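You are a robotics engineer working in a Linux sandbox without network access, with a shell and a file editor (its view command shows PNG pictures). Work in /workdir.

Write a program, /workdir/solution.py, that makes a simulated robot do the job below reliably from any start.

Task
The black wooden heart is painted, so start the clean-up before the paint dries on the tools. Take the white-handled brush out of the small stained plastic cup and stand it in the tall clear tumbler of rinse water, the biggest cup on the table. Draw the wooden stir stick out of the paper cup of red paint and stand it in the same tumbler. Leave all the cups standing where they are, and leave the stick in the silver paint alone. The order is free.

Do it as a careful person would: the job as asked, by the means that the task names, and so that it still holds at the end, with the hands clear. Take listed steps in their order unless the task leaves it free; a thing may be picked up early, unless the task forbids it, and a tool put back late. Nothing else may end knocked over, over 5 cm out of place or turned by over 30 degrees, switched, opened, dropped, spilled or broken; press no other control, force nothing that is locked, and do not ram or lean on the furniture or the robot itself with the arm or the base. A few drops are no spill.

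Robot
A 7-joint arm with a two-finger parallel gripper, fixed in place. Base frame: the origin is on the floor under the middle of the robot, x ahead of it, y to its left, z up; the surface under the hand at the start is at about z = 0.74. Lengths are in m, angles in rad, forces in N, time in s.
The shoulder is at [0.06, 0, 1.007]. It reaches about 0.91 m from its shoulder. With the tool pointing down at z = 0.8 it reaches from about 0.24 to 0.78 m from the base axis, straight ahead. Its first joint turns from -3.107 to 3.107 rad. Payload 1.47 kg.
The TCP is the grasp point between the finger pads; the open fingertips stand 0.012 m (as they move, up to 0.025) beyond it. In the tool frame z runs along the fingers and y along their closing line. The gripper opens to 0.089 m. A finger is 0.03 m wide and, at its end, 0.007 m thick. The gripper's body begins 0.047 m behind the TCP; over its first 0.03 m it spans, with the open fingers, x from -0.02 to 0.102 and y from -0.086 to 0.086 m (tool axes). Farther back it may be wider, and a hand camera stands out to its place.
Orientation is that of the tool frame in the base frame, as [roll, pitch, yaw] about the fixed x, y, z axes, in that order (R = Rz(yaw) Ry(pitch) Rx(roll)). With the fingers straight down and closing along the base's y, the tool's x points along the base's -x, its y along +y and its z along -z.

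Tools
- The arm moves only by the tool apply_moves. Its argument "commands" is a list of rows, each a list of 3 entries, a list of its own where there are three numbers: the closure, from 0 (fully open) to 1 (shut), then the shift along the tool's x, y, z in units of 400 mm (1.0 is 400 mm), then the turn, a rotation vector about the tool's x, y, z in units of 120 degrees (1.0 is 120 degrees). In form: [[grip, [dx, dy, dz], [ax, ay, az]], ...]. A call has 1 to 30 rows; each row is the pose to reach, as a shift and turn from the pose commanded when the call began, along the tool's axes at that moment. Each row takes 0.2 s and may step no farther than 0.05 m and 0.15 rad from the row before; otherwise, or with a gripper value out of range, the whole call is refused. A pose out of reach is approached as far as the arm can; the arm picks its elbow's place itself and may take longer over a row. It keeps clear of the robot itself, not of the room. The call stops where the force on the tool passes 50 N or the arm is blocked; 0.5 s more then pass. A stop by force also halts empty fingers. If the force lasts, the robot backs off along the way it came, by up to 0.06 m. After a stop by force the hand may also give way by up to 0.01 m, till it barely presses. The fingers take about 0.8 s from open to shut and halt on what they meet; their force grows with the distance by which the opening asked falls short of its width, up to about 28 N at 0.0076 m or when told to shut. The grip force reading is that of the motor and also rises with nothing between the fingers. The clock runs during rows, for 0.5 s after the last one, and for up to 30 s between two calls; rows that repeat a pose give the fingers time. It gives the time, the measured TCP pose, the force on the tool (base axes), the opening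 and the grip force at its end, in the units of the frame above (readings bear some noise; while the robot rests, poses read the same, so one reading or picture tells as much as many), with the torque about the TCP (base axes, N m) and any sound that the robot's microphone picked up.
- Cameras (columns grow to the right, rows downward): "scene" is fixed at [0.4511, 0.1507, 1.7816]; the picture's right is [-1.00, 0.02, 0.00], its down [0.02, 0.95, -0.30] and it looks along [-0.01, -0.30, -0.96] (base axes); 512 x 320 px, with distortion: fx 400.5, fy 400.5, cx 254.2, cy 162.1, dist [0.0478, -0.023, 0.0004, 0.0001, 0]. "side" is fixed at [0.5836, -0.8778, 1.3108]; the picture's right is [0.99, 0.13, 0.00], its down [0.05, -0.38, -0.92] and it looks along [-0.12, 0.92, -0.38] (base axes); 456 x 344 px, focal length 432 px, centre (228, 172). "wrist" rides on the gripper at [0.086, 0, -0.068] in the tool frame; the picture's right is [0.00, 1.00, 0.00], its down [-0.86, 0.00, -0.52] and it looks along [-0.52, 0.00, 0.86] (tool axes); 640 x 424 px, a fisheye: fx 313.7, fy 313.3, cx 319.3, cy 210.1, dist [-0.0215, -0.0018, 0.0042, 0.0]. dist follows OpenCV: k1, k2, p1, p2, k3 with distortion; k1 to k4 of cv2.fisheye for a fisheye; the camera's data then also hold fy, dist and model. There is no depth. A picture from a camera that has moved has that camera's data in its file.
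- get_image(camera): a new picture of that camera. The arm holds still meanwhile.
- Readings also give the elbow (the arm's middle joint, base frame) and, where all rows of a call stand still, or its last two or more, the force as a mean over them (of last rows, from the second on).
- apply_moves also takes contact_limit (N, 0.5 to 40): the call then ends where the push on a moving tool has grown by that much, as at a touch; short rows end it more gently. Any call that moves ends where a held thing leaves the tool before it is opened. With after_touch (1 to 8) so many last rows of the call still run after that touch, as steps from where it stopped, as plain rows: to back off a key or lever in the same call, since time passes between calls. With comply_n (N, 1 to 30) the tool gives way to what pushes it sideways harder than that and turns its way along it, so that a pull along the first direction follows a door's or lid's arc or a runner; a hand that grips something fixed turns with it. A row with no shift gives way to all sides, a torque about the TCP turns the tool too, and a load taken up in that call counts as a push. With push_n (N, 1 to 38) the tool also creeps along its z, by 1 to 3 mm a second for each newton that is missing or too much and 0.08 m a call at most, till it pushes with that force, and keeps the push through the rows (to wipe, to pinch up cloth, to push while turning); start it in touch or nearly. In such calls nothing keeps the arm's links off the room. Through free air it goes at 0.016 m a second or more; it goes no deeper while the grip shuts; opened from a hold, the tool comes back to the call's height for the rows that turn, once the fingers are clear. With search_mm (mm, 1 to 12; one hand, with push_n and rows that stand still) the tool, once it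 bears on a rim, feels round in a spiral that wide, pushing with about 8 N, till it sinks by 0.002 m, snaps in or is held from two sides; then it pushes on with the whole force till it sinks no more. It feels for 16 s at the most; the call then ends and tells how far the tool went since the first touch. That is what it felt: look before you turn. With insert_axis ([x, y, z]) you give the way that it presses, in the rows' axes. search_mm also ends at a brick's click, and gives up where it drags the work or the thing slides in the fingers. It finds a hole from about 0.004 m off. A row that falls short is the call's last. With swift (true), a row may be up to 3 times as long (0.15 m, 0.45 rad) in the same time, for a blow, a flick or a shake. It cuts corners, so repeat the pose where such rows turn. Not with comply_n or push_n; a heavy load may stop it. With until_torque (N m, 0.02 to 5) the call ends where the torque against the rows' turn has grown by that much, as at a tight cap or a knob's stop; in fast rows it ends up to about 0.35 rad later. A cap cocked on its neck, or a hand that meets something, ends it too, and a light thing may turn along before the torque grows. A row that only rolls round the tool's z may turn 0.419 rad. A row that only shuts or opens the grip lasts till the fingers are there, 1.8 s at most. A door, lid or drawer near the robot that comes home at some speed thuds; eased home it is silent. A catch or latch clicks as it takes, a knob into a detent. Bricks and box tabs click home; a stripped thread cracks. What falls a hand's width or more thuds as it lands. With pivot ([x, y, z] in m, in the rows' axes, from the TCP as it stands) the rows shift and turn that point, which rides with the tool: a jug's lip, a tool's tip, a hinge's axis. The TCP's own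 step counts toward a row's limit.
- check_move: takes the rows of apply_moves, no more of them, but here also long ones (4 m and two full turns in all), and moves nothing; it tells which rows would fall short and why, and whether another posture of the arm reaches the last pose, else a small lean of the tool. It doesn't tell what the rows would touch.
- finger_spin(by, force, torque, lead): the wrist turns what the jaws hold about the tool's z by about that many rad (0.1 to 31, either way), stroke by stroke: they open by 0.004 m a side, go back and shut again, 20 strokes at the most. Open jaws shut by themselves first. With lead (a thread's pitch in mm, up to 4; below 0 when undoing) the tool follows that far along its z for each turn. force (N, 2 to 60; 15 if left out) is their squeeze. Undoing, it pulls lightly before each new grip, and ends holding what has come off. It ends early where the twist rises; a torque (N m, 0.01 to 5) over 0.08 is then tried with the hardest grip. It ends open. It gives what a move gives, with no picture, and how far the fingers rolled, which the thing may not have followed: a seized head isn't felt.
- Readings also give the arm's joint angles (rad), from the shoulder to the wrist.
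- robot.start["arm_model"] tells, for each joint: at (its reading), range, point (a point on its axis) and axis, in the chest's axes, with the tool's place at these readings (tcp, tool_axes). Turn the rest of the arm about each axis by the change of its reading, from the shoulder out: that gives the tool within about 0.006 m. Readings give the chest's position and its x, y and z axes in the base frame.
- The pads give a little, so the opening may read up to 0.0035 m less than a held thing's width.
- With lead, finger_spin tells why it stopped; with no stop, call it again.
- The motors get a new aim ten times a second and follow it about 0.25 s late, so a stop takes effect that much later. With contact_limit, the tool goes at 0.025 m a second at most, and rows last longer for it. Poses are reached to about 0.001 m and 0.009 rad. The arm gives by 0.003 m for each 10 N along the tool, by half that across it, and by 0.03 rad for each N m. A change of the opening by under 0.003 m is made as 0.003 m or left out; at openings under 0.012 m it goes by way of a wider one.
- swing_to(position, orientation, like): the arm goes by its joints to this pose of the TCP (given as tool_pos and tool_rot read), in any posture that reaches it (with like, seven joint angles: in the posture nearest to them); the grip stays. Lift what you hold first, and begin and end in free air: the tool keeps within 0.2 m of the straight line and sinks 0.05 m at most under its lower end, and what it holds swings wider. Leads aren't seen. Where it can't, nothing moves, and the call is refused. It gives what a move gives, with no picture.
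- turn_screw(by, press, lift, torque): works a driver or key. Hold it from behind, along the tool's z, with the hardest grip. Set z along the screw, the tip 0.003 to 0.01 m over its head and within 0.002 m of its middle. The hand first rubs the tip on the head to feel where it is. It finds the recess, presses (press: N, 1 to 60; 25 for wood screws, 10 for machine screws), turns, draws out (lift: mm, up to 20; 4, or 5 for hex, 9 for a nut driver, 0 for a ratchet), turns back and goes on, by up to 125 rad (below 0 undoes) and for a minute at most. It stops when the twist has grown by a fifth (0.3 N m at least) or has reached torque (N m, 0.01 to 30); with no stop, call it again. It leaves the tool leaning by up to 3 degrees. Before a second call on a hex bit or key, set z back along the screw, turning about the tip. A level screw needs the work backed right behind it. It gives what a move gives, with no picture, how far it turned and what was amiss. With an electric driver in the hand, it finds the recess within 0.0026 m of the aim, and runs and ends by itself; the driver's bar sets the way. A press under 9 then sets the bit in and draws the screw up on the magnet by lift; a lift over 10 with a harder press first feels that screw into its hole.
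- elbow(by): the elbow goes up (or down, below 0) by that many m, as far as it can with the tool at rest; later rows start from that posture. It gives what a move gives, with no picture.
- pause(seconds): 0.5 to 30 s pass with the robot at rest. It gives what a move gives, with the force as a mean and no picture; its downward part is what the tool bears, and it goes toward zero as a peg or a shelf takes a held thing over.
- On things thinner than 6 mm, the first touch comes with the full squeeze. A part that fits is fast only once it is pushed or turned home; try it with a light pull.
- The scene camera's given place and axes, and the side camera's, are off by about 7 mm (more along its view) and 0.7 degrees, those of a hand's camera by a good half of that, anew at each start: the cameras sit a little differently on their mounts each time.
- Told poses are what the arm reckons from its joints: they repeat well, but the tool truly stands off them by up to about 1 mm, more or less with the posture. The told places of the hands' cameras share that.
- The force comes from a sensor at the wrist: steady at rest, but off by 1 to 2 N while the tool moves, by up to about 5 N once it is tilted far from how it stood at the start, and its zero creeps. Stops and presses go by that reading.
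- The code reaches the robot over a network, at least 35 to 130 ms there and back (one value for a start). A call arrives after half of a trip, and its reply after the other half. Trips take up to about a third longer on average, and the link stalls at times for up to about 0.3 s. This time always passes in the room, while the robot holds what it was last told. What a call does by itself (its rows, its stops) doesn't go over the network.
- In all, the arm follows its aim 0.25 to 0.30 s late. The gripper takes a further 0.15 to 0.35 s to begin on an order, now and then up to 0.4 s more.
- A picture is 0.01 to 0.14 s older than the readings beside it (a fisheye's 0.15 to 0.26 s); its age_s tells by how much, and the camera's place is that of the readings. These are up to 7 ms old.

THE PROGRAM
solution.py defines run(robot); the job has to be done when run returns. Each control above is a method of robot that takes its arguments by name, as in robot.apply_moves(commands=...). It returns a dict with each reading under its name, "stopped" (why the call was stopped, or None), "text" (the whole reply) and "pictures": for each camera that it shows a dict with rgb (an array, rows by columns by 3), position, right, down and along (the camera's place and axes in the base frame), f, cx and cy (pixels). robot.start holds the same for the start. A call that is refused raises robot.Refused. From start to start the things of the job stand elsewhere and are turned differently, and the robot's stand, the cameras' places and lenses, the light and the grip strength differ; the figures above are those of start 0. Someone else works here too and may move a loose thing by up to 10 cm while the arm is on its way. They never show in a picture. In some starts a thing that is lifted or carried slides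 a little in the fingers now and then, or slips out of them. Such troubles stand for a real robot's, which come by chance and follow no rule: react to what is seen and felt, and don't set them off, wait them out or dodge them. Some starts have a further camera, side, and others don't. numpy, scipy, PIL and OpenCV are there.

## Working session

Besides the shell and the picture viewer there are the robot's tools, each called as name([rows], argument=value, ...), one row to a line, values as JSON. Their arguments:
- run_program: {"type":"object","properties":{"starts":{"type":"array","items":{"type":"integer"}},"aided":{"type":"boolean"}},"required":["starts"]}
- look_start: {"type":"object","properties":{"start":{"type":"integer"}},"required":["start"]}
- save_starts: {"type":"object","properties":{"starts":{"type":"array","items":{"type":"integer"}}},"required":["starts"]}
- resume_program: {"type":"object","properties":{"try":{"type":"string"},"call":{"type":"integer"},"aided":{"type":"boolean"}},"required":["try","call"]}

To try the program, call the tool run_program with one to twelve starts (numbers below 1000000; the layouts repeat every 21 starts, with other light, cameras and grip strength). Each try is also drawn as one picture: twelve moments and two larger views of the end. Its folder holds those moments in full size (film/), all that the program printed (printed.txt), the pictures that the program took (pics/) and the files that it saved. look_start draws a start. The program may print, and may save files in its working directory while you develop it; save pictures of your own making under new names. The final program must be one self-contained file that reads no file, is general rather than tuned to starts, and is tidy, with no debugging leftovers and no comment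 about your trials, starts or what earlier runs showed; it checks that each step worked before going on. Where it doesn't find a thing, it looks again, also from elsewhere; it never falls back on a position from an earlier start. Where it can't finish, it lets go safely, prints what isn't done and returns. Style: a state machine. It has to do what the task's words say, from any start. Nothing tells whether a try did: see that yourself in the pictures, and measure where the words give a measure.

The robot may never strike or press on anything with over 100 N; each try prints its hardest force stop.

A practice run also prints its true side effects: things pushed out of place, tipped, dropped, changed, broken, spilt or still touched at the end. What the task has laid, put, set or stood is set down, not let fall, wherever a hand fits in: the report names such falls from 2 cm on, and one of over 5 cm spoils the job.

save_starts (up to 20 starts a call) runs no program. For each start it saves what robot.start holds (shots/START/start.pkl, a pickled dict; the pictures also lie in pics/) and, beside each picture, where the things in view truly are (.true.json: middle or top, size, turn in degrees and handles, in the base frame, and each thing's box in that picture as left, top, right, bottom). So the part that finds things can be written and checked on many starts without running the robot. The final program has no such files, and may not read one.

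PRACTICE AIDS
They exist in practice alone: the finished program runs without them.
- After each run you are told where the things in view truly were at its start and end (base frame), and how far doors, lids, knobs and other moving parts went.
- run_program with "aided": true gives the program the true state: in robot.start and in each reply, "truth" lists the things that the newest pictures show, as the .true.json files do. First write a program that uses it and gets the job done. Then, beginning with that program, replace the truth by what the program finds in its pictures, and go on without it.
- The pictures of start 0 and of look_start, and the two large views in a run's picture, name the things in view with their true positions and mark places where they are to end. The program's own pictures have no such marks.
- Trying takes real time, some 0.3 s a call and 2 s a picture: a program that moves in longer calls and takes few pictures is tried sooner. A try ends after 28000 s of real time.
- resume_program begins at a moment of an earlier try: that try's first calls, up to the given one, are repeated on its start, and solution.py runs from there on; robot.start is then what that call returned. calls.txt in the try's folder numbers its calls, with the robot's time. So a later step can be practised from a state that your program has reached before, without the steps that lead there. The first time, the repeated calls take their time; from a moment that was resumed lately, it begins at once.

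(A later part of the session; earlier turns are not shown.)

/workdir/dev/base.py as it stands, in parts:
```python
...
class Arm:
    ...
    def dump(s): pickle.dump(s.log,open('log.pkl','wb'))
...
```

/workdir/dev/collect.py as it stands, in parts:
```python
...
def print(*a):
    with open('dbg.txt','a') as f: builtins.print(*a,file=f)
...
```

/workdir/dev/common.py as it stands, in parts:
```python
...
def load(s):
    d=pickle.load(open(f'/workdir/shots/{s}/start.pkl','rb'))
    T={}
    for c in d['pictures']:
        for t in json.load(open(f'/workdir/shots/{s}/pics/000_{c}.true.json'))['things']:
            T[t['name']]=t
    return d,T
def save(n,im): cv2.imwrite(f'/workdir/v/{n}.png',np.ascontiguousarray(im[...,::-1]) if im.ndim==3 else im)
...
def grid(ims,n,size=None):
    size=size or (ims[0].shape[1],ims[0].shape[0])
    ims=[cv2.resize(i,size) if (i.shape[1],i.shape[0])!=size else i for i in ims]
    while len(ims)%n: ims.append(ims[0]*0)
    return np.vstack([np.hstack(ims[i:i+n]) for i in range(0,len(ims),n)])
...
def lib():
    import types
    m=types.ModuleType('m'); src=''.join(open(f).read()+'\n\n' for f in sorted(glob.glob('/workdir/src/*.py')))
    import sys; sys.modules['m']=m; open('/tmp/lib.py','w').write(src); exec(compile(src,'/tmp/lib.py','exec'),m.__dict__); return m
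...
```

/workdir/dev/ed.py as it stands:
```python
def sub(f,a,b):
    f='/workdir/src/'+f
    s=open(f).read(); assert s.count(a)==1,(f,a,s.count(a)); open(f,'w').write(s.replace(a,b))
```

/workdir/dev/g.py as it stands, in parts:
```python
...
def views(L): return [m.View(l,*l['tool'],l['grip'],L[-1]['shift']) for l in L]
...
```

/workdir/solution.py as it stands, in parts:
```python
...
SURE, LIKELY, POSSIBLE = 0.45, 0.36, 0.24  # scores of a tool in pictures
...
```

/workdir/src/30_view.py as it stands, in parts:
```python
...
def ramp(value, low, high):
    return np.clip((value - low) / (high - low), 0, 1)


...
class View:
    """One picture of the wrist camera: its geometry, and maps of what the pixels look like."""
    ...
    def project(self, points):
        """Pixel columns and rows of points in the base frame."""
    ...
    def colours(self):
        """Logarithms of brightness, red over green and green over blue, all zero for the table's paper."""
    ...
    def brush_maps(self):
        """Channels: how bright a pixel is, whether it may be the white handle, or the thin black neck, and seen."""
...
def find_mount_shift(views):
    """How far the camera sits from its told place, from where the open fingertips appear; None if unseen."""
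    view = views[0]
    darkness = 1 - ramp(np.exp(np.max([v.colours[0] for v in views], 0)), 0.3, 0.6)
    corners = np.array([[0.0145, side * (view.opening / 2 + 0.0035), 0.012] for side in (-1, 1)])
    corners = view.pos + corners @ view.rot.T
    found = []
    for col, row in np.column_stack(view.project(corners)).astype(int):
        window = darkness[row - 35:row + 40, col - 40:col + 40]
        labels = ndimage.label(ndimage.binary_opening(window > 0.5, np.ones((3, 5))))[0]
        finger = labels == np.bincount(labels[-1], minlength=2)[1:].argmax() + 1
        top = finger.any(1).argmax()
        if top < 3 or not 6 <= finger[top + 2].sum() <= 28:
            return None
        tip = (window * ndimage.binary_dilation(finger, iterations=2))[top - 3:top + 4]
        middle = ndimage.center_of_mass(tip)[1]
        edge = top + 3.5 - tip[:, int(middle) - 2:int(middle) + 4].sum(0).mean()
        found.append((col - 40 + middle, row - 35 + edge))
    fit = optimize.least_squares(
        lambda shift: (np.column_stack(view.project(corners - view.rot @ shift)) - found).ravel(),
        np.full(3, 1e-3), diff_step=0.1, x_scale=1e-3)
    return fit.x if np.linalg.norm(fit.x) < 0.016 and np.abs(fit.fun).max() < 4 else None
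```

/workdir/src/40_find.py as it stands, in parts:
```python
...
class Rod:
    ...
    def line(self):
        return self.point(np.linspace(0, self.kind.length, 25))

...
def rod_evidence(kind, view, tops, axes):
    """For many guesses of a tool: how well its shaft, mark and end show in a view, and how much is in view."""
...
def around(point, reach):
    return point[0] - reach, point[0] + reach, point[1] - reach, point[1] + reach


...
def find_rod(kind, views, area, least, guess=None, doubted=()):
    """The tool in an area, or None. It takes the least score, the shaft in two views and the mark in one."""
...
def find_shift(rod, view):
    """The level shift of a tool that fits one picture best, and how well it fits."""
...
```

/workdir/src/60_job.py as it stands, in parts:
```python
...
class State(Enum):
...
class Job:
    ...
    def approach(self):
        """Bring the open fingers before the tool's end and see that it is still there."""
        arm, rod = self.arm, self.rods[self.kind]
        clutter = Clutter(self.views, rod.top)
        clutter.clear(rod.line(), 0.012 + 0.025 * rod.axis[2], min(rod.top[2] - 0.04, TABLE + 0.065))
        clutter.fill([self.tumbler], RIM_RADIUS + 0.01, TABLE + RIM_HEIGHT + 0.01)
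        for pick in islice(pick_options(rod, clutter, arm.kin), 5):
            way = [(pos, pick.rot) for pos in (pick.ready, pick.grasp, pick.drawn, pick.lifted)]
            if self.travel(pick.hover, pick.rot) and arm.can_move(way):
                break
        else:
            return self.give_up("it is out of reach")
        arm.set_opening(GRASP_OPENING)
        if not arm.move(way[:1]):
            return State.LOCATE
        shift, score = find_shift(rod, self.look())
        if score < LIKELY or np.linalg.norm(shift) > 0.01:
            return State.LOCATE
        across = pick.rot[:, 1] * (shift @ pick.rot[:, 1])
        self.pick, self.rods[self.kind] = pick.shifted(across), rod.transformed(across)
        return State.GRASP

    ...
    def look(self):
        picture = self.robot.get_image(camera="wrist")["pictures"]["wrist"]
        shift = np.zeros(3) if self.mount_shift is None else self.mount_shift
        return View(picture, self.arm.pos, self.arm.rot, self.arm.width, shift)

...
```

```bash
cd /workdir && cat dev/build.py dev/shim.py dev/common.py dev/s.sh; ls runs/023_start480019/pics; cat dev/t9.py
```

```text
import glob,sys
src='\n\n'.join(open(f).read() for f in sorted(glob.glob('/workdir/src/*.py')))
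src=src.replace('"""\n\n\nfrom coll','"""\nfrom coll')
for extra in sys.argv[1:]: src+='\n\n'+open('/workdir/dev/%s.py'%extra).read()
open('/workdir/solution.py','w').write(src); compile(src,'s','exec')
import pickle, builtins, time, traceback
np.set_printoptions(suppress=True,precision=4,linewidth=200)
def dbg(*a):
    with open('dbg.txt','a') as f: builtins.print(*a,file=f)
NAMES={STICK:'red stir stick',BRUSH:'art brush'}
class Spy:
    def __init__(s,r): s.r=r; s.start=r.start; s.Refused=r.Refused; s.T={}; s.last=r.start; s.upd(r.start); s.n=0
    def upd(s,rep):
        tr=rep.get('truth')
        if tr is None: return []
        tr=tr['things'] if isinstance(tr,dict) else tr
        s.T.update({t['name']:t for t in tr}); return tr
    def __getattr__(s,n):
        f=getattr(s.r,n)
        def g(**k):
            s.n+=1
            try: rep=f(**k)
            except s.Refused as e: dbg('    REFUSED',n,str(e)[:200]); raise
            if n=='check_move':
                if 'would fall short' in rep: dbg('    check:',rep['text'][:300])
            elif n=='get_image': s.now=s.upd(rep)
            else:
                s.last=rep
                dbg('    #%d'%s.n,n[:5],rep['time_s'],rep['tool_pos'],np.round(rep['joint angles'],1).tolist(),rep['grip_width'],rep['ft_force'],(rep['stopped'] or '')[:110],rep.get('sound',''))
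            return rep
        return g
def tpose(t,kind):
    az=np.radians(t['yaw']-90); k=np.radians(t['tilt']); u=np.array([np.cos(az)*np.sin(k),np.sin(az)*np.sin(k),np.cos(k)])
    return np.array(t['centre']),u
def run(robot):
    spy=Spy(robot); LOG=[]; G=globals()
    class J(Job):
        def look(s):
            v=Job.look(s); p=dict(v.picture); p.update(truth=spy.now,tool=(v.pos,v.rot),grip=v.opening,tag=s.tag,kind=s.todo[0].name,shift=s.mount_shift,tumbler=s.tumbler,
                 held=None if not s.held else (s.held.top,s.held.axis),rod=None if not s.rods.get(s.kind) else (s.rods[s.kind].top,s.rods[s.kind].axis)); LOG.append(p)
            if s.held:
                t=[t for t in spy.now if t['name']==NAMES[s.kind]]
                if t: dbg('   inhand middle true',v.rot.T@(t[0]['centre']-v.pos),'est',s.held.middle)
            return v
    for st in State:
        if st is State.FINISHED: continue
        def mk(n):
            def f(s):
                s.tag=n; dbg('==',n,s.todo[0].name if s.todo else '',spy.last['time_s'])
                if 'HOOK' in G:
                    r=HOOK(s,n,spy)
                    if r: return r
                r=getattr(Job,n)(s)
                if n=='approach' and s.pick: dbg('   pick z',s.pick.rot[:,2],'x',s.pick.rot[:,0],'slant',np.degrees(np.arccos(-s.pick.rot[:,2]@s.rods[s.kind].axis)).round() if s.todo and s.rods.get(s.kind) else '')
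                if n=='carry' and s.place and s.held: dbg('   place z',s.place.rot[:,2],'x',s.place.rot[:,0],'axis',s.place.rot@s.held.axis,'foot',s.place.down+s.place.rot@s.held.foot-s.tumbler)
                return r
            return f
        setattr(J,st.name.lower(),mk(st.name.lower()))
    def wrap(name,show):
        f=G[name]
        def g(*a,**k):
            t0=time.time(); r=f(*a,**k); dbg('  ',name,'%.1fs'%(time.time()-t0),show(r,*a)); return r
        G[name]=g
    def err(r):
        t=spy.T.get(NAMES[r.kind]); return '%.2f mid %s ax %s'%(r.score,r.middle.round(3),r.axis.round(2))+(' err %s'%(r.middle-t['centre']) if t else '')
    wrap('find_rods',lambda r,*a:[round(float(x.score),2) for x in r[:4]])
    wrap('find_rod',lambda r,*a:(a[0].name,err(r) if r else None))
    wrap('follow_tumbler',lambda r,*a:('%.2f'%r[1],((r[0]-a[1])[:2]*1000).round(),'err',(r[0][:2]-spy.T['rinse cup']['centre'][:2]).round(3)*1000 if 'rinse cup' in spy.T else ''))
    wrap('find_standing',lambda r,*a:(a[0].name,err(r) if r else None))
    wrap('find_shift',lambda r,*a:r)
    wrap('find_mount_shift',lambda r,*a:r)
    wrap('find_tumblers',lambda r,*a:([round(float(x[1]),2) for x in r],r[0][0],r[0][0][:2]-spy.T['rinse cup']['centre'][:2] if 'rinse cup' in spy.T else ''))
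    try: J(spy).run()
    except Exception: dbg(traceback.format_exc()); print('CRASH')
    pickle.dump(LOG,open('log.pkl','wb'))
import pickle, json, numpy as np, cv2, os
def load(s):
    d=pickle.load(open(f'/workdir/shots/{s}/start.pkl','rb'))
    T={}
    for c in d['pictures']:
        for t in json.load(open(f'/workdir/shots/{s}/pics/000_{c}.true.json'))['things']:
            T[t['name']]=t
    return d,T
def save(n,im): cv2.imwrite(f'/workdir/v/{n}.png',np.ascontiguousarray(im[...,::-1]) if im.ndim==3 else im)
def up(im,k): return cv2.resize(im,None,fx=k,fy=k,interpolation=cv2.INTER_CUBIC)
def log(run):
    import glob
    return pickle.load(open(f'/workdir/runs/{run}/log.pkl','rb'))
def grid(ims,n,size=None):
    size=size or (ims[0].shape[1],ims[0].shape[0])
    ims=[cv2.resize(i,size) if (i.shape[1],i.shape[0])!=size else i for i in ims]
    while len(ims)%n: ims.append(ims[0]*0)
    return np.vstack([np.hstack(ims[i:i+n]) for i in range(0,len(ims),n)])
import glob
def lib():
    import types
    m=types.ModuleType('m'); src=''.join(open(f).read()+'\n\n' for f in sorted(glob.glob('/workdir/src/*.py')))
    import sys; sys.modules['m']=m; open('/tmp/lib.py','w').write(src); exec(compile(src,'/tmp/lib.py','exec'),m.__dict__); return m
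def truth(L,name):
    for l in L[::-1]:
        tr=l['truth']; tr=tr['things'] if isinstance(tr,dict) else tr
        for t in tr:
            if t['name']==name: return t
def taxis(t):
    az=np.radians(t['yaw']-90); k=np.radians(t['tilt']); return np.array([np.cos(az)*np.sin(k),np.sin(az)*np.sin(k),np.cos(k)])
np.set_printoptions(suppress=True,precision=4,linewidth=160)
#!/bin/bash
# summary of dbg logs
for d in "$@"; do echo "--- $d"; grep -v "^    #[0-9]* \(swing\|apply\).*\]  *$" /workdir/runs/$d/dbg.txt | grep -v "find_rods\|mount" | sed 's/np.float64//g; s/array//g; s/dtype=float32//; s/stopped in row/STOP/; s/the force on the tool changed by as much as was asked.*/touch/; s/  */ /g' | cut -c1-${W:-170}; done
000_scene.json
000_scene.png
000_side.json
000_side.png
000_wrist.json
000_wrist.png
002_wrist.json
002_wrist.png
005_wrist.json
005_wrist.png
007_wrist.json
007_wrist.png
009_wrist.json
009_wrist.png
012_wrist.json
012_wrist.png
014_wrist.json
014_wrist.png
016_wrist.json
016_wrist.png
019_wrist.json
019_wrist.png
025_wrist.json
025_wrist.png
035_wrist.json
035_wrist.png
037_wrist.json
037_wrist.png
041_wrist.json
041_wrist.png
049_wrist.json
049_wrist.png
056_wrist.json
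056_wrist.png
058_wrist.json
058_wrist.png
061_wrist.json
061_wrist.png
063_wrist.json
063_wrist.png
069_wrist.json
069_wrist.png
074_wrist.json
074_wrist.png
076_wrist.json
076_wrist.png
082_wrist.json
082_wrist.png
087_wrist.json
087_wrist.png
089_wrist.json
089_wrist.png
095_wrist.json
095_wrist.png
100_wrist.json
100_wrist.png
102_wrist.json
102_wrist.png
108_wrist.json
108_wrist.png
113_wrist.json
113_wrist.png
115_wrist.json
115_wrist.png
121_wrist.json
121_wrist.png
126_wrist.json
126_wrist.png
128_wrist.json
128_wrist.png
134_wrist.json
134_wrist.png
138_wrist.json
138_wrist.png
141_wrist.json
141_wrist.png
146_wrist.json
146_wrist.png
151_wrist.json
151_wrist.png
153_wrist.json
153_wrist.png
159_wrist.json
159_wrist.png
from e import *
def one(run):
    L=log(run); out=[]; V=[]; prev=None
    for i,l in enumerate(L):
        if l['tag'] in('survey','first') and prev!=l['tag']: V=[]
        prev=l['tag']
        if l['tag'] in('survey','first','locate','confirm'): V.append(m.View(l,*l['tool'],l['grip'],L[-1]['shift'] if L[-1]['shift'] is not None else np.zeros(3)))
        if l['tag']=='approach' and L[i-1]['tag']=='locate':
            k=m.BRUSH if l['kind']=='brush' else m.STICK; rod=m.Rod(k,*l['rod'])
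            R=m.Clutter(V,rod.top); R.clear(rod.line(), 0.012 + 0.025 * rod.axis[2], min(rod.top[2] - 0.04, 0.74 + 0.065)); R.fill([l['tumbler']],0.053,0.86)
            for p in itertools.islice(m.pick_options(rod,R,kin),1):
                hand=m.box_points(m.hand_boxes(0.036),0.012)@p.rot.T
                c=R.crowding(np.array([hand+p.grasp,hand+p.ready])).sum()
                g=sorted(gaps(np.vstack([H@p.rot.T+x for x in (p.ready,p.grasp)]),L[:i+1]).items(),key=lambda x:x[1][0])[0]
                out.append((rod.lies,k.name[:5],round(float(c),1),int(g[1][0]*1000),g[0],round(np.degrees(np.arccos(-p.rot[:,2]@rod.axis))),run))
    return out
from multiprocessing import Pool
R=[d for d in sorted(os.listdir('/workdir/runs')) if d[:3] in('014','015','016','021') and os.path.exists(f'/workdir/runs/{d}/log.pkl')]
with Pool(2) as p: O=sum(p.map(one,R,1),[])
for k in('brush','stir '): print(k,sorted((o[2],o[3]) for o in O if not o[0] and o[1]==k))
for o in sorted(O):
    if o[0]: print(*o)
```

```bash
cd /workdir && cat runs/023_start480019/pics/069_wrist.json; echo; cat dev/e.py | head -30; nproc
cat > dev/rp.py <<'EOF'
from common import *
import glob
from scipy.spatial.transform import Rotation
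m=lib()
def pics(run):
    out=[]
    for f in sorted(glob.glob(f'/workdir/runs/{run}/pics/*_wrist.json'))[1:]:
        p=json.load(open(f)); p['rgb']=cv2.imread(f[:-5]+'.png')[...,::-1].copy(); p['n']=int(os.path.basename(f)[:3])
        A=np.array([p['right'],p['down'],p['along']])
        C=np.array([[0,1,0],[-0.857,0,-0.515],[-0.515,0,0.857]])
        rot=Rotation.from_matrix(A.T@C).as_matrix(); p['tool']=(np.array(p['position'])-rot@m.CAMERA_IN_TOOL,rot)
        out.append(p)
    return out
EOF
cd dev && python3 -c "
from rp import *
P=pics('023_start480019')
for p in P: print(p['n'],p['tool'][0],p['tool'][1][:,2])
S=[p for p in P if p['n']>=56]
save('f1',grid([p['rgb'] for p in S[:9]],3,(640,424)))
"
```

```text
{"position": [0.7159, -0.1012, 0.9602], "right": [-0.4661, 0.7689, -0.4377], "down": [0.5107, 0.6378, 0.5766], "along": [0.7225, 0.0453, -0.6899], "f": 313.7, "cx": 319.3, "cy": 210.1, "fy": 313.3, "dist": [-0.0215, -0.0018, 0.0042, 0.0], "model": "fisheye", "age_s": 0.199}
from f import *
import sys, itertools
from collections import Counter
H=m.box_points(m.hand_boxes(0.036),0.006); kin=m.Kinematics(load(0)[0])
def one(run):
    L=log(run); out=[]; V=[]; prev=None
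    for i,l in enumerate(L):
        if l['tag'] in('survey','first') and prev!=l['tag']: V=[]
        prev=l['tag']
        if l['tag'] in('survey','first','locate','confirm'): V.append(m.View(l,*l['tool'],l['grip'],L[-1]['shift'] if L[-1]['shift'] is not None else np.zeros(3)))
        if l['tag']=='approach' and L[i-1]['tag']=='locate':
            k=m.BRUSH if l['kind']=='brush' else m.STICK; rod=m.Rod(k,*l['rod'])
            R=m.Clutter(V,rod.top); R.clear(rod.line(), 0.012 + 0.025 * rod.axis[2], min(rod.top[2] - 0.04, 0.74 + 0.065)); R.fill([l['tumbler']],0.053,0.86)
            P=list(itertools.islice(m.pick_options(rod,R,kin),2)); G=[]
            for p in P:
                hand=H@p.rot.T
                g=gaps(np.vstack([hand+x for x in (p.ready,p.grasp,p.drawn,(p.drawn+p.lifted)/2)]),L[:i+1]); G.append(sorted(g.items(),key=lambda x:x[1][0])[0])
            p=P[0]
            out.append((k.name[:5],int(G[0][1][0]*1000),G[0][0][:7],round(p.grasp[0],2),str(p.rot[:,2].round(1)),str(p.rot[:,0].round(1)),round(np.degrees(np.arccos(-p.rot[:,2]@rod.axis))),'2nd',int(G[1][1][0]*1000),run))
    return out
if __name__=='__main__':
    from multiprocessing import Pool
    R=[d for d in sorted(os.listdir('/workdir/runs')) if d>=(sys.argv[1] if sys.argv[1:] else '007') and os.path.exists(f'/workdir/runs/{d}/log.pkl')]
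    with Pool(2) as p: O=sum(p.map(one,R,1),[])
    for k in ('brush','stir '):
        A=sorted(o for o in O if o[0]==k)
        for o in A[:8]: print(*o)
        print(k,'gaps',[o[1] for o in A],'second',[o[8] for o in A],'slants',Counter(o[6] for o in A))
2
2 [0.366  0.0004 1.1142] [ 0.3652  0.001  -0.9309]
5 [0.673  0.1183 1.1102] [ 0.437   0.0756 -0.8963]
7 [ 0.6678 -0.1797  1.1105] [ 0.4124 -0.1105 -0.9043]
9 [ 0.378  -0.3161  1.1113] [ 0.3279 -0.2722 -0.9047]
12 [ 0.4893 -0.1618  1.0229] [ 0.5146 -0.1005 -0.8515]
14 [ 0.6044 -0.1994  1.0449] [ 0.0604 -0.0528 -0.9968]
16 [ 0.605  -0.1904  1.0435] [ 0.0732 -0.0809 -0.994 ]
19 [ 0.4804 -0.1623  1.0209] [ 0.5308 -0.0722 -0.8444]
25 [ 0.5582 -0.247   0.8613] [ 0.2117  0.4609 -0.8618]
35 [ 0.3276 -0.1777  1.0525] [-0.0467  0.0096 -0.9989]
37 [ 0.3186 -0.1748  0.9693] [-0.0803  0.0012 -0.9968]
41 [ 0.3187 -0.1765  0.8377] [-0.0787  0.005  -0.9969]
49 [ 0.338  -0.1562  1.0425] [ 0.0443 -0.1537 -0.9871]
56 [ 0.2816 -0.0712  1.0137] [ 0.1513 -0.5653 -0.8108]
58 [ 0.2627 -0.1913  1.0392] [ 0.2385 -0.1062 -0.9653]
61 [ 0.7242 -0.099   1.0218] [ 0.5442 -0.1565 -0.8242]
63 [ 0.7811 -0.118   1.0275] [ 0.3339  0.0136 -0.9425]
69 [ 0.8098 -0.0719  0.9117] [ 0.3562 -0.2897 -0.8883]
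74 [ 0.7207 -0.0998  1.0206] [ 0.5418 -0.1602 -0.8251]
76 [ 0.7792 -0.124   1.0264] [ 0.336   0.0196 -0.9416]
82 [ 0.8097 -0.0722  0.9107] [ 0.3578 -0.2862 -0.8889]
87 [ 0.7213 -0.1009  1.0208] [ 0.5391 -0.1616 -0.8266]
89 [ 0.779  -0.1237  1.026 ] [ 0.3318  0.0121 -0.9433]
95 [ 0.8094 -0.0717  0.9127] [ 0.3619 -0.2663 -0.8934]
100 [ 0.7218 -0.0994  1.0209] [ 0.5371 -0.1556 -0.829 ]
102 [ 0.78   -0.1199  1.0278] [ 0.3366  0.0094 -0.9416]
108 [ 0.8106 -0.0716  0.9139] [ 0.3567 -0.2826 -0.8904]
113 [ 0.722  -0.0985  1.0204] [ 0.5431 -0.1606 -0.8242]
115 [ 0.779  -0.1227  1.0265] [ 0.333   0.0183 -0.9427]
121 [ 0.8101 -0.0703  0.9132] [ 0.3689 -0.2595 -0.8925]
126 [ 0.7232 -0.0996  1.0215] [ 0.542  -0.1545 -0.8261]
128 [ 0.7817 -0.1196  1.0277] [ 0.3347  0.0095 -0.9423]
134 [ 0.8097 -0.0719  0.9136] [ 0.3625 -0.2736 -0.8909]
138 [ 0.7227 -0.1     1.0206] [ 0.5409 -0.1587 -0.826 ]
141 [ 0.7811 -0.1213  1.0269] [ 0.3345  0.0079 -0.9424]
146 [ 0.8098 -0.0794  0.9137] [ 0.3494 -0.1309 -0.9278]
151 [ 0.7218 -0.1007  1.0212] [ 0.5428 -0.1569 -0.8251]
153 [ 0.7804 -0.1225  1.0269] [ 0.3358  0.0161 -0.9418]
159 [ 0.8098 -0.0809  0.9178] [ 0.3537 -0.1152 -0.9282]
```

View /workdir/v/f1.png

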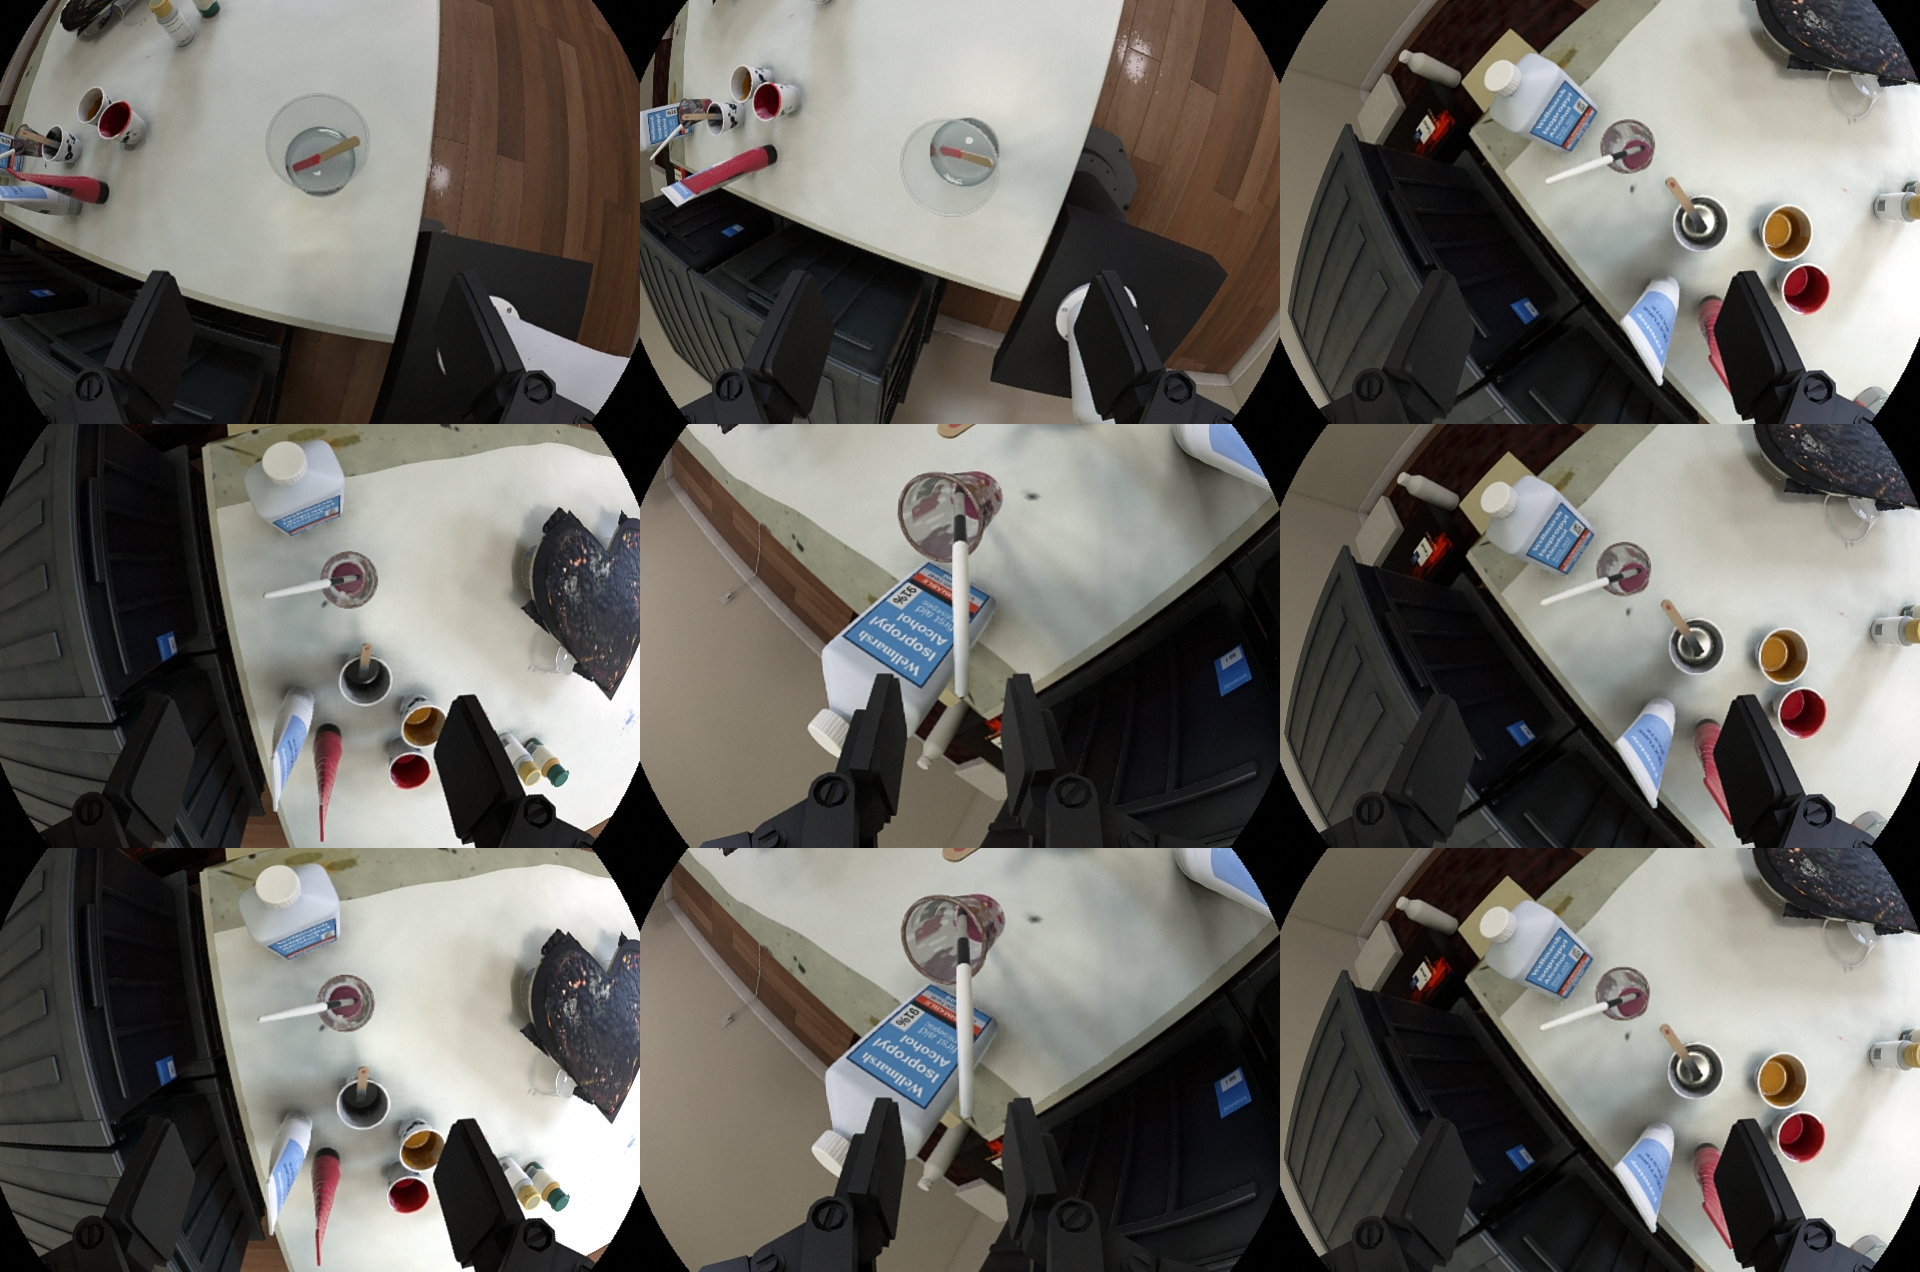

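```bash
cd /workdir/dev && cat > t14.py <<'EOF'
from rp import *
P={p['n']:p for p in pics('023_start480019')}
V=lambda n,o,s=np.zeros(3): m.View(P[n],*P[n]['tool'],o,s)
sh=m.find_mount_shift([V(n,0.0889) for n in (2,5,7,9)]); print('mount',sh)
if sh is None: sh=np.zeros(3)
ims=[]
for a,b,c in [(61,63,69),(74,76,82),(87,89,95),(138,141,146),(151,153,159)]:
    r=m.find_rod(m.BRUSH,[V(a,.0889,sh),V(b,.0889,sh)],m.around((0.822,-0.117),0.16),m.LIKELY)
    v=V(c,.036,sh)
    s,sc=m.find_shift(r,v)
    print(r.score,r.middle,r.axis,'shift',s,sc,[x.round(2) for x in m.rod_evidence(m.BRUSH,v,r.top[None]+s,r.axis[None])],[x.round(2) for x in m.rod_evidence(m.BRUSH,v,r.top[None],r.axis[None])])
    im=P[c]['rgb'].copy()
    for x,y in zip(*v.project(r.line())): cv2.circle(im,(int(x),int(y)),1,(255,0,0),-1)
    ims+= [im[:320,200:440],(v.brush_maps[:320,200:440,[1,2,3]]*(255,255,80)).astype(np.uint8)]
save('f2',up(grid(ims[:8],4),1.5))
EOF
python3 t14.py
```

```text
mount None
0.7062651850585888 [ 0.8268 -0.1158  0.8153] [0.0298 0.5089 0.8603] shift [-0.009 -0.005  0.   ] 0.8153744469269865 [array([0.83]), array([0.96]), array([0.03]), array([1.])] [array([0.8]), array([0.25]), array([0.]), array([1.])]
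0.7565843961162679 [ 0.8263 -0.1163  0.8173] [0.0182 0.5019 0.8647] shift [-0.014 -0.005  0.   ] 0.8506655194020518 [array([0.86]), array([1.]), array([0.03]), array([1.])] [array([0.49]), array([0.04]), array([0.]), array([1.])]
0.6879924740225976 [ 0.8269 -0.1139  0.8198] [0.0061 0.4891 0.8722] shift [-0.015 -0.007  0.   ] 0.83261544102182 [array([0.84]), array([1.]), array([0.04]), array([1.])] [array([0.51]), array([0.]), array([0.]), array([1.])]
0.6932216363330244 [ 0.8269 -0.1152  0.8212] [0.0056 0.4895 0.872 ] shift [-0.013 -0.01   0.   ] 0.8526230653127034 [array([0.85]), array([1.]), array([0.]), array([1.])] [array([0.01]), array([0.04]), array([0.]), array([1.])]
0.6889323637698285 [ 0.827  -0.1141  0.8226] [0.0058 0.4876 0.8731] shift [-0.014 -0.009  0.   ] 0.8444375788285011 [array([0.84]), array([1.]), array([0.]), array([1.])] [array([0.]), array([0.14]), array([0.]), array([1.])]
```

View /workdir/v/f2.png

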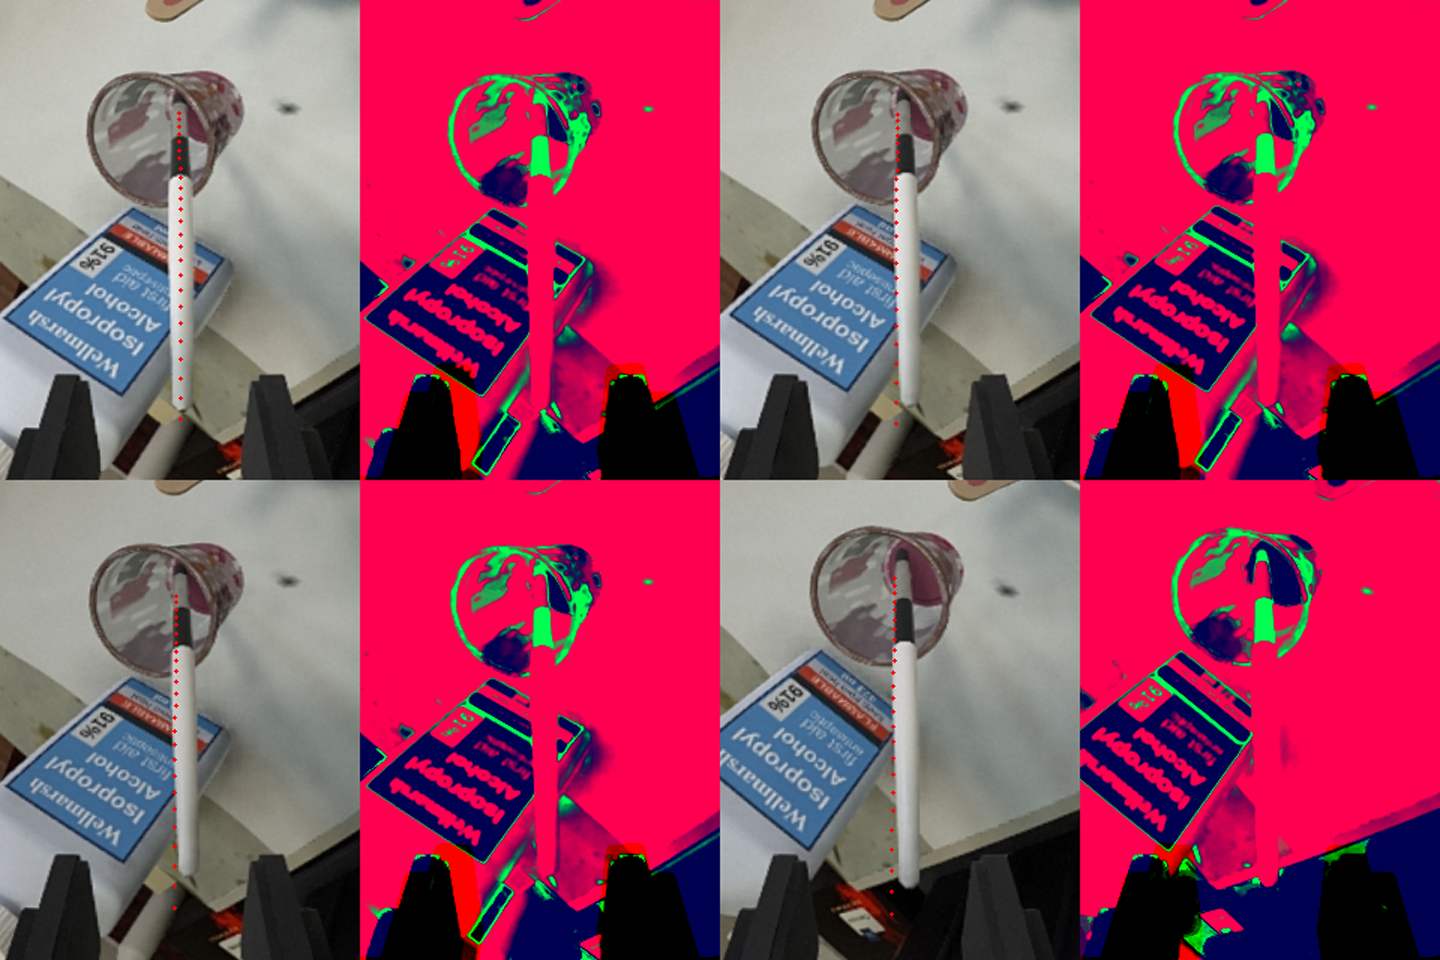

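```bash
cd /workdir/dev && cat > t15.py <<'EOF'
from rp import *
from scipy import ndimage, optimize
import sys
def dbg_mount(views,verbose=False):
    view = views[0]
    darkness = 1 - m.ramp(np.exp(np.max([v.colours[0] for v in views], 0)), 0.3, 0.6)
    corners = np.array([[0.0145, side * (view.opening / 2 + 0.0035), 0.012] for side in (-1, 1)])
    corners = view.pos + corners @ view.rot.T
    found = []; W=[]; why=[]
    for col, row in np.column_stack(view.project(corners)).astype(int):
        window = darkness[row - 35:row + 40, col - 40:col + 40]; W.append(window)
        labels = ndimage.label(ndimage.binary_opening(window > 0.5, np.ones((3, 5))))[0]
        finger = labels == np.bincount(labels[-1], minlength=2)[1:].argmax() + 1
        top = finger.any(1).argmax()
        why.append((int(top),int(finger[top + 2].sum())))
    return why,W
if __name__=='__main__':
    ims=[]
    for run in sorted(d for d in os.listdir('/workdir/runs') if d[:3] in('020','022','023') or d[:3]=='019'):
        try: P=pics(run)[:4]
        except Exception as e: continue
        if len(P)<4: continue
        V=[m.View(p,*p['tool'],0.0889) for p in P]
        why,W=dbg_mount(V); s=m.find_mount_shift(V)
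        print(run,why,s)
        if s is None: ims+=[np.dstack([np.uint8(255*np.hstack(W))]*3)]; bad=P
    save('f3',np.vstack([up(grid(ims,4),2),grid([p['rgb'] for p in bad],2)]))
EOF
python3 t15.py
```

```text
019_start100 [(44, 16), (43, 16)] [ 0.0012 -0.0008  0.0027]
019_start101 [(43, 18), (43, 17)] [-0.0029  0.0005  0.0073]
019_start102 [(41, 18), (41, 16)] [ 0.0019 -0.0001  0.0006]
019_start103 [(40, 16), (40, 16)] [-0.0025 -0.0037  0.0054]
019_start104 [(36, 17), (37, 17)] [-0.004  -0.0015  0.0052]
019_start105 [(36, 16), (36, 16)] [ 0.0013 -0.0008 -0.0012]
019_start106 [(24, 16), (24, 16)] [-0.0038  0.0024 -0.0021]
019_start107 [(36, 17), (33, 18)] [-0.005  -0.0038  0.0051]
019_start108 [(29, 17), (29, 17)] [-0.0064  0.0005  0.004 ]
019_start109 [(30, 15), (30, 15)] [-0.0005 -0.0032 -0.0026]
019_start110 [(37, 17), (36, 16)] [-0.0019 -0.001   0.0026]
019_start111 [(44, 15), (47, 18)] [0.0015 0.006  0.0038]
020_start59 [(38, 16), (39, 16)] [0.0002 0.0011 0.0014]
020_start61 [(39, 16), (38, 16)] [ 0.0011 -0.0019  0.0003]
020_start64 [(43, 19), (44, 18)] [-0.0045 -0.0008  0.0092]
020_start66 [(32, 17), (32, 17)] [-0.0048 -0.0008  0.0035]
020_start68 [(33, 16), (31, 16)] [-0.0014 -0.003  -0.0006]
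020_start70 [(45, 17), (45, 16)] [-0.0034 -0.0012  0.009 ]
022_start112 [(52, 16), (51, 16)] [0.0007 0.0015 0.0079]
022_start113 [(42, 18), (44, 18)] [-0.0076  0.0031  0.0126]
022_start114 [(38, 16), (40, 17)] [-0.002   0.0025  0.0041]
022_start115 [(46, 17), (48, 17)] [-0.0033  0.004   0.01  ]
022_start116 [(46, 16), (47, 17)] [-0.      0.0038  0.006 ]
022_start117 [(29, 15), (30, 15)] [ 0.0009  0.0007 -0.0046]
022_start118 [(39, 17), (39, 16)] [ 0.0004 -0.0034  0.0012]
022_start119 [(41, 17), (40, 17)] [-0.0051 -0.0015  0.0084]
022_start120 [(26, 17), (26, 16)] [-0.0061  0.0021  0.0021]
022_start5003 [(43, 18), (42, 17)] [-0.0037 -0.002   0.008 ]
022_start77041 [(23, 16), (23, 16)] [-0.0057 -0.002   0.    ]
022_start912345 [(46, 18), (46, 18)] [-0.0048 -0.0013  0.0108]
023_start123457 [(43, 17), (44, 18)] [-0.0071  0.001   0.0123]
023_start20121 [(39, 16), (37, 16)] [ 0.002   0.0001 -0.001 ]
023_start250001 [(25, 18), (27, 17)] [-0.008   0.0018  0.0042]
023_start31337 [(24, 16), (28, 17)] [-0.0068  0.0015  0.0028]
023_start333334 [(31, 17), (33, 16)] [-0.0032 -0.0001  0.0018]
023_start40404 [(44, 18), (40, 17)] [-0.0047 -0.0045  0.0088]
023_start480019 [(41, 19), (41, 19)] None
023_start55555 [(44, 17), (43, 18)] [-0.0071  0.0009  0.0124]
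023_start60013 [(27, 16), (29, 17)] [-0.0056  0.0049  0.0024]
023_start654321 [(31, 16), (32, 16)] [ 0.0001  0.0014 -0.0023]
023_start71718 [(22, 16), (23, 17)] [-0.0047  0.0031 -0.0018]
023_start888887 [(35, 16), (35, 15)] [ 0.0037  0.0008 -0.0047]
```

View /workdir/v/f3.png

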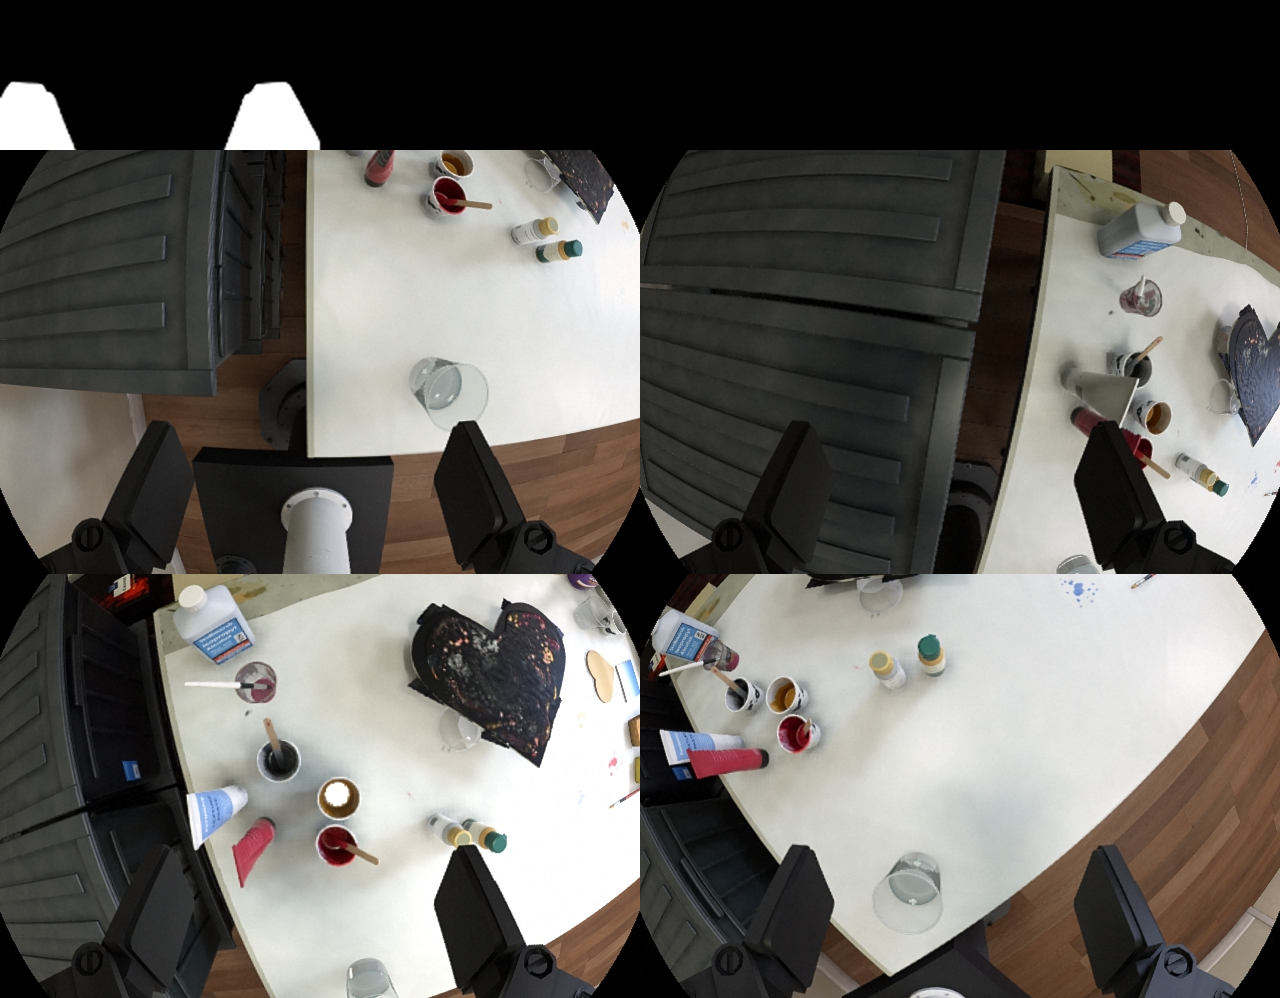

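```bash
cd /workdir/dev && cp -r ../src src_v1 && sed -i 's/np.linalg.norm(fit.x) < 0.016/np.linalg.norm(fit.x) < 0.03/' ../src/30_view.py && python3 t14.py; cat ed.py; grep -n "find_shift" -A9 ../src/40_find.py
```

```text
mount [-0.0101  0.0023  0.0146]
0.7660359238331325 [ 0.8235 -0.1157  0.8147] [-0.0127  0.466   0.8847] shift [-0.003  0.     0.   ] 0.782579413813733 [array([0.81]), array([0.9]), array([0.]), array([1.])] [array([0.82]), array([0.75]), array([0.48]), array([1.])]
0.7627119988854827 [ 0.8227 -0.1168  0.8129] [0.0033 0.4888 0.8724] shift [-0.004  0.     0.   ] 0.8254115143225716 [array([0.83]), array([1.]), array([0.]), array([1.])] [array([0.71]), array([0.86]), array([0.15]), array([1.])]
0.7586700444973621 [ 0.8224 -0.1152  0.8127] [0.0023 0.4663 0.8846] shift [-0.005 -0.002  0.   ] 0.8053093254014384 [array([0.82]), array([0.96]), array([0.01]), array([1.])] [array([0.72]), array([0.75]), array([0.]), array([1.])]
0.7646943358888905 [ 0.8225 -0.1159  0.8142] [0.0139 0.4849 0.8744] shift [-0.003 -0.001  0.   ] 0.8130834434876105 [array([0.81]), array([0.99]), array([0.]), array([1.])] [array([0.75]), array([0.94]), array([0.]), array([1.])]
0.7594379166948226 [ 0.8235 -0.1148  0.8144] [-0.0052  0.4805  0.877 ] shift [-0.003 -0.002  0.   ] 0.8383297969897588 [array([0.84]), array([1.]), array([0.]), array([1.])] [array([0.77]), array([0.75]), array([0.]), array([1.])]
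def sub(f,a,b):
    f='/workdir/src/'+f
    s=open(f).read(); assert s.count(a)==1,(f,a,s.count(a)); open(f,'w').write(s.replace(a,b))
176:def find_shift(rod, view):
177-    """The level shift of a tool that fits one picture best, and how well it fits."""
178-    shifts = lattice(around((0, 0), 0.024), 0.001, 0).reshape(-1, 3)
179-    axes = np.tile(rod.axis, (len(shifts), 1))
180-    scores = 1.9 * rod_score(rod.kind, [view], rod.top + shifts, axes, mark_weight=0.3)
181-    best = np.argmax(scores - 3 * np.linalg.norm(shifts, axis=1))
182-    return shifts[best], scores[best]
183-
184-
185-def circle_votes(view, area, step, height, radius, water):
```

```bash
cd /workdir/dev && cat > t16.py <<'EOF'
from rp import *
import sys
out={}
for run in sorted(d for d in os.listdir('/workdir/runs') if d[:3]>='007'):
    try: P=pics(run)[:4]
    except Exception as e: continue
    if len(P)<4: continue
    out[run]=m.find_mount_shift([m.View(p,*p['tool'],0.0889) for p in P])
pickle.dump(out,open(sys.argv[1],'wb'))
EOF
python3 t16.py /tmp/old.pkl
python3 - <<'EOF'
from ed import sub
sub('30_view.py',"window = darkness[row - 35:row + 40, col - 40:col + 40]","window = darkness[row - 45:row + 50, col - 60:col + 60]")
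sub('30_view.py',"found.append((col - 40 + middle, row - 35 + edge))","found.append((col - 60 + middle, row - 45 + edge))")
sub('60_job.py','''        shift, score = find_shift(rod, self.look())
        if score < LIKELY or np.linalg.norm(shift) > 0.01:
''','''        shift, score = find_shift(rod, self.look())
        tolerance = 0.01 if self.visits[State.APPROACH] == 1 else 0.018  # an offset that recurs is the camera's own
        if score < LIKELY or np.linalg.norm(shift) > tolerance:
''')
EOF
python3 t16.py /tmp/new.pkl
python3 - <<'EOF'
import pickle,numpy as np
a,b=[pickle.load(open(f'/tmp/{n}.pkl','rb')) for n in('old','new')]
print(len(a),'None old',[k for k in a if a[k] is None],'None new',[k for k in b if b[k] is None])
d=[(np.linalg.norm(a[k]-b[k]),k) for k in a if a[k] is not None and b[k] is not None]
print(sorted(d)[-4:]); print(sorted(round(1000*np.linalg.norm(v),1) for v in b.values() if v is not None)[-12:])
EOF
cd /workdir && python3 dev/build.py && awk 'length>119' solution.py; diff dev/solution_v1.py solution.py
```

```text
119 None old ['017_start78', '018_start78'] None new ['017_start78', '018_start78']
[(np.float64(1.7582806595863268e-06), '012_start56'), (np.float64(2.388748061350048e-06), '013_start63'), (np.float64(4.004004048835987e-06), '022_start117'), (np.float64(6.362227303807443e-06), '013_start56')]
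[np.float64(10.3), np.float64(10.7), np.float64(10.9), np.float64(11.3), np.float64(11.8), np.float64(11.9), np.float64(12.4), np.float64(14.2), np.float64(14.3), np.float64(15.1), np.float64(15.3), np.float64(17.9)]
315c315
<         window = darkness[row - 35:row + 40, col - 40:col + 40]
---
>         window = darkness[row - 45:row + 50, col - 60:col + 60]
324c324
<         found.append((col - 40 + middle, row - 35 + edge))
---
>         found.append((col - 60 + middle, row - 45 + edge))
328c328
<     return fit.x if np.linalg.norm(fit.x) < 0.016 and np.abs(fit.fun).max() < 4 else None
---
>     return fit.x if np.linalg.norm(fit.x) < 0.03 and np.abs(fit.fun).max() < 4 else None
883c883,884
<         if score < LIKELY or np.linalg.norm(shift) > 0.01:
---
>         tolerance = 0.01 if self.visits[State.APPROACH] == 1 else 0.018  # an offset that recurs is the camera's own
>         if score < LIKELY or np.linalg.norm(shift) > tolerance:
```

```bash
cd /workdir && head -3 runs/017_start78/calls.txt; ls runs/017_start78/pics | head -8; head -5 runs/017_start78/dbg.txt; md5sum solution.py
```

```text
1 3.2 s swing_to
2 3.2 s get_image
3 5.4 s swing_to
066_wrist.json
066_wrist.png
077_wrist.json
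077_wrist.png
087_wrist.json
087_wrist.png
099_wrist.json
099_wrist.png
7c5f6e513fa2c83c9122bc5b2ec88e69  solution.pyhead: cannot open 'runs/017_start78/dbg.txt' for reading: No such file or directory
```

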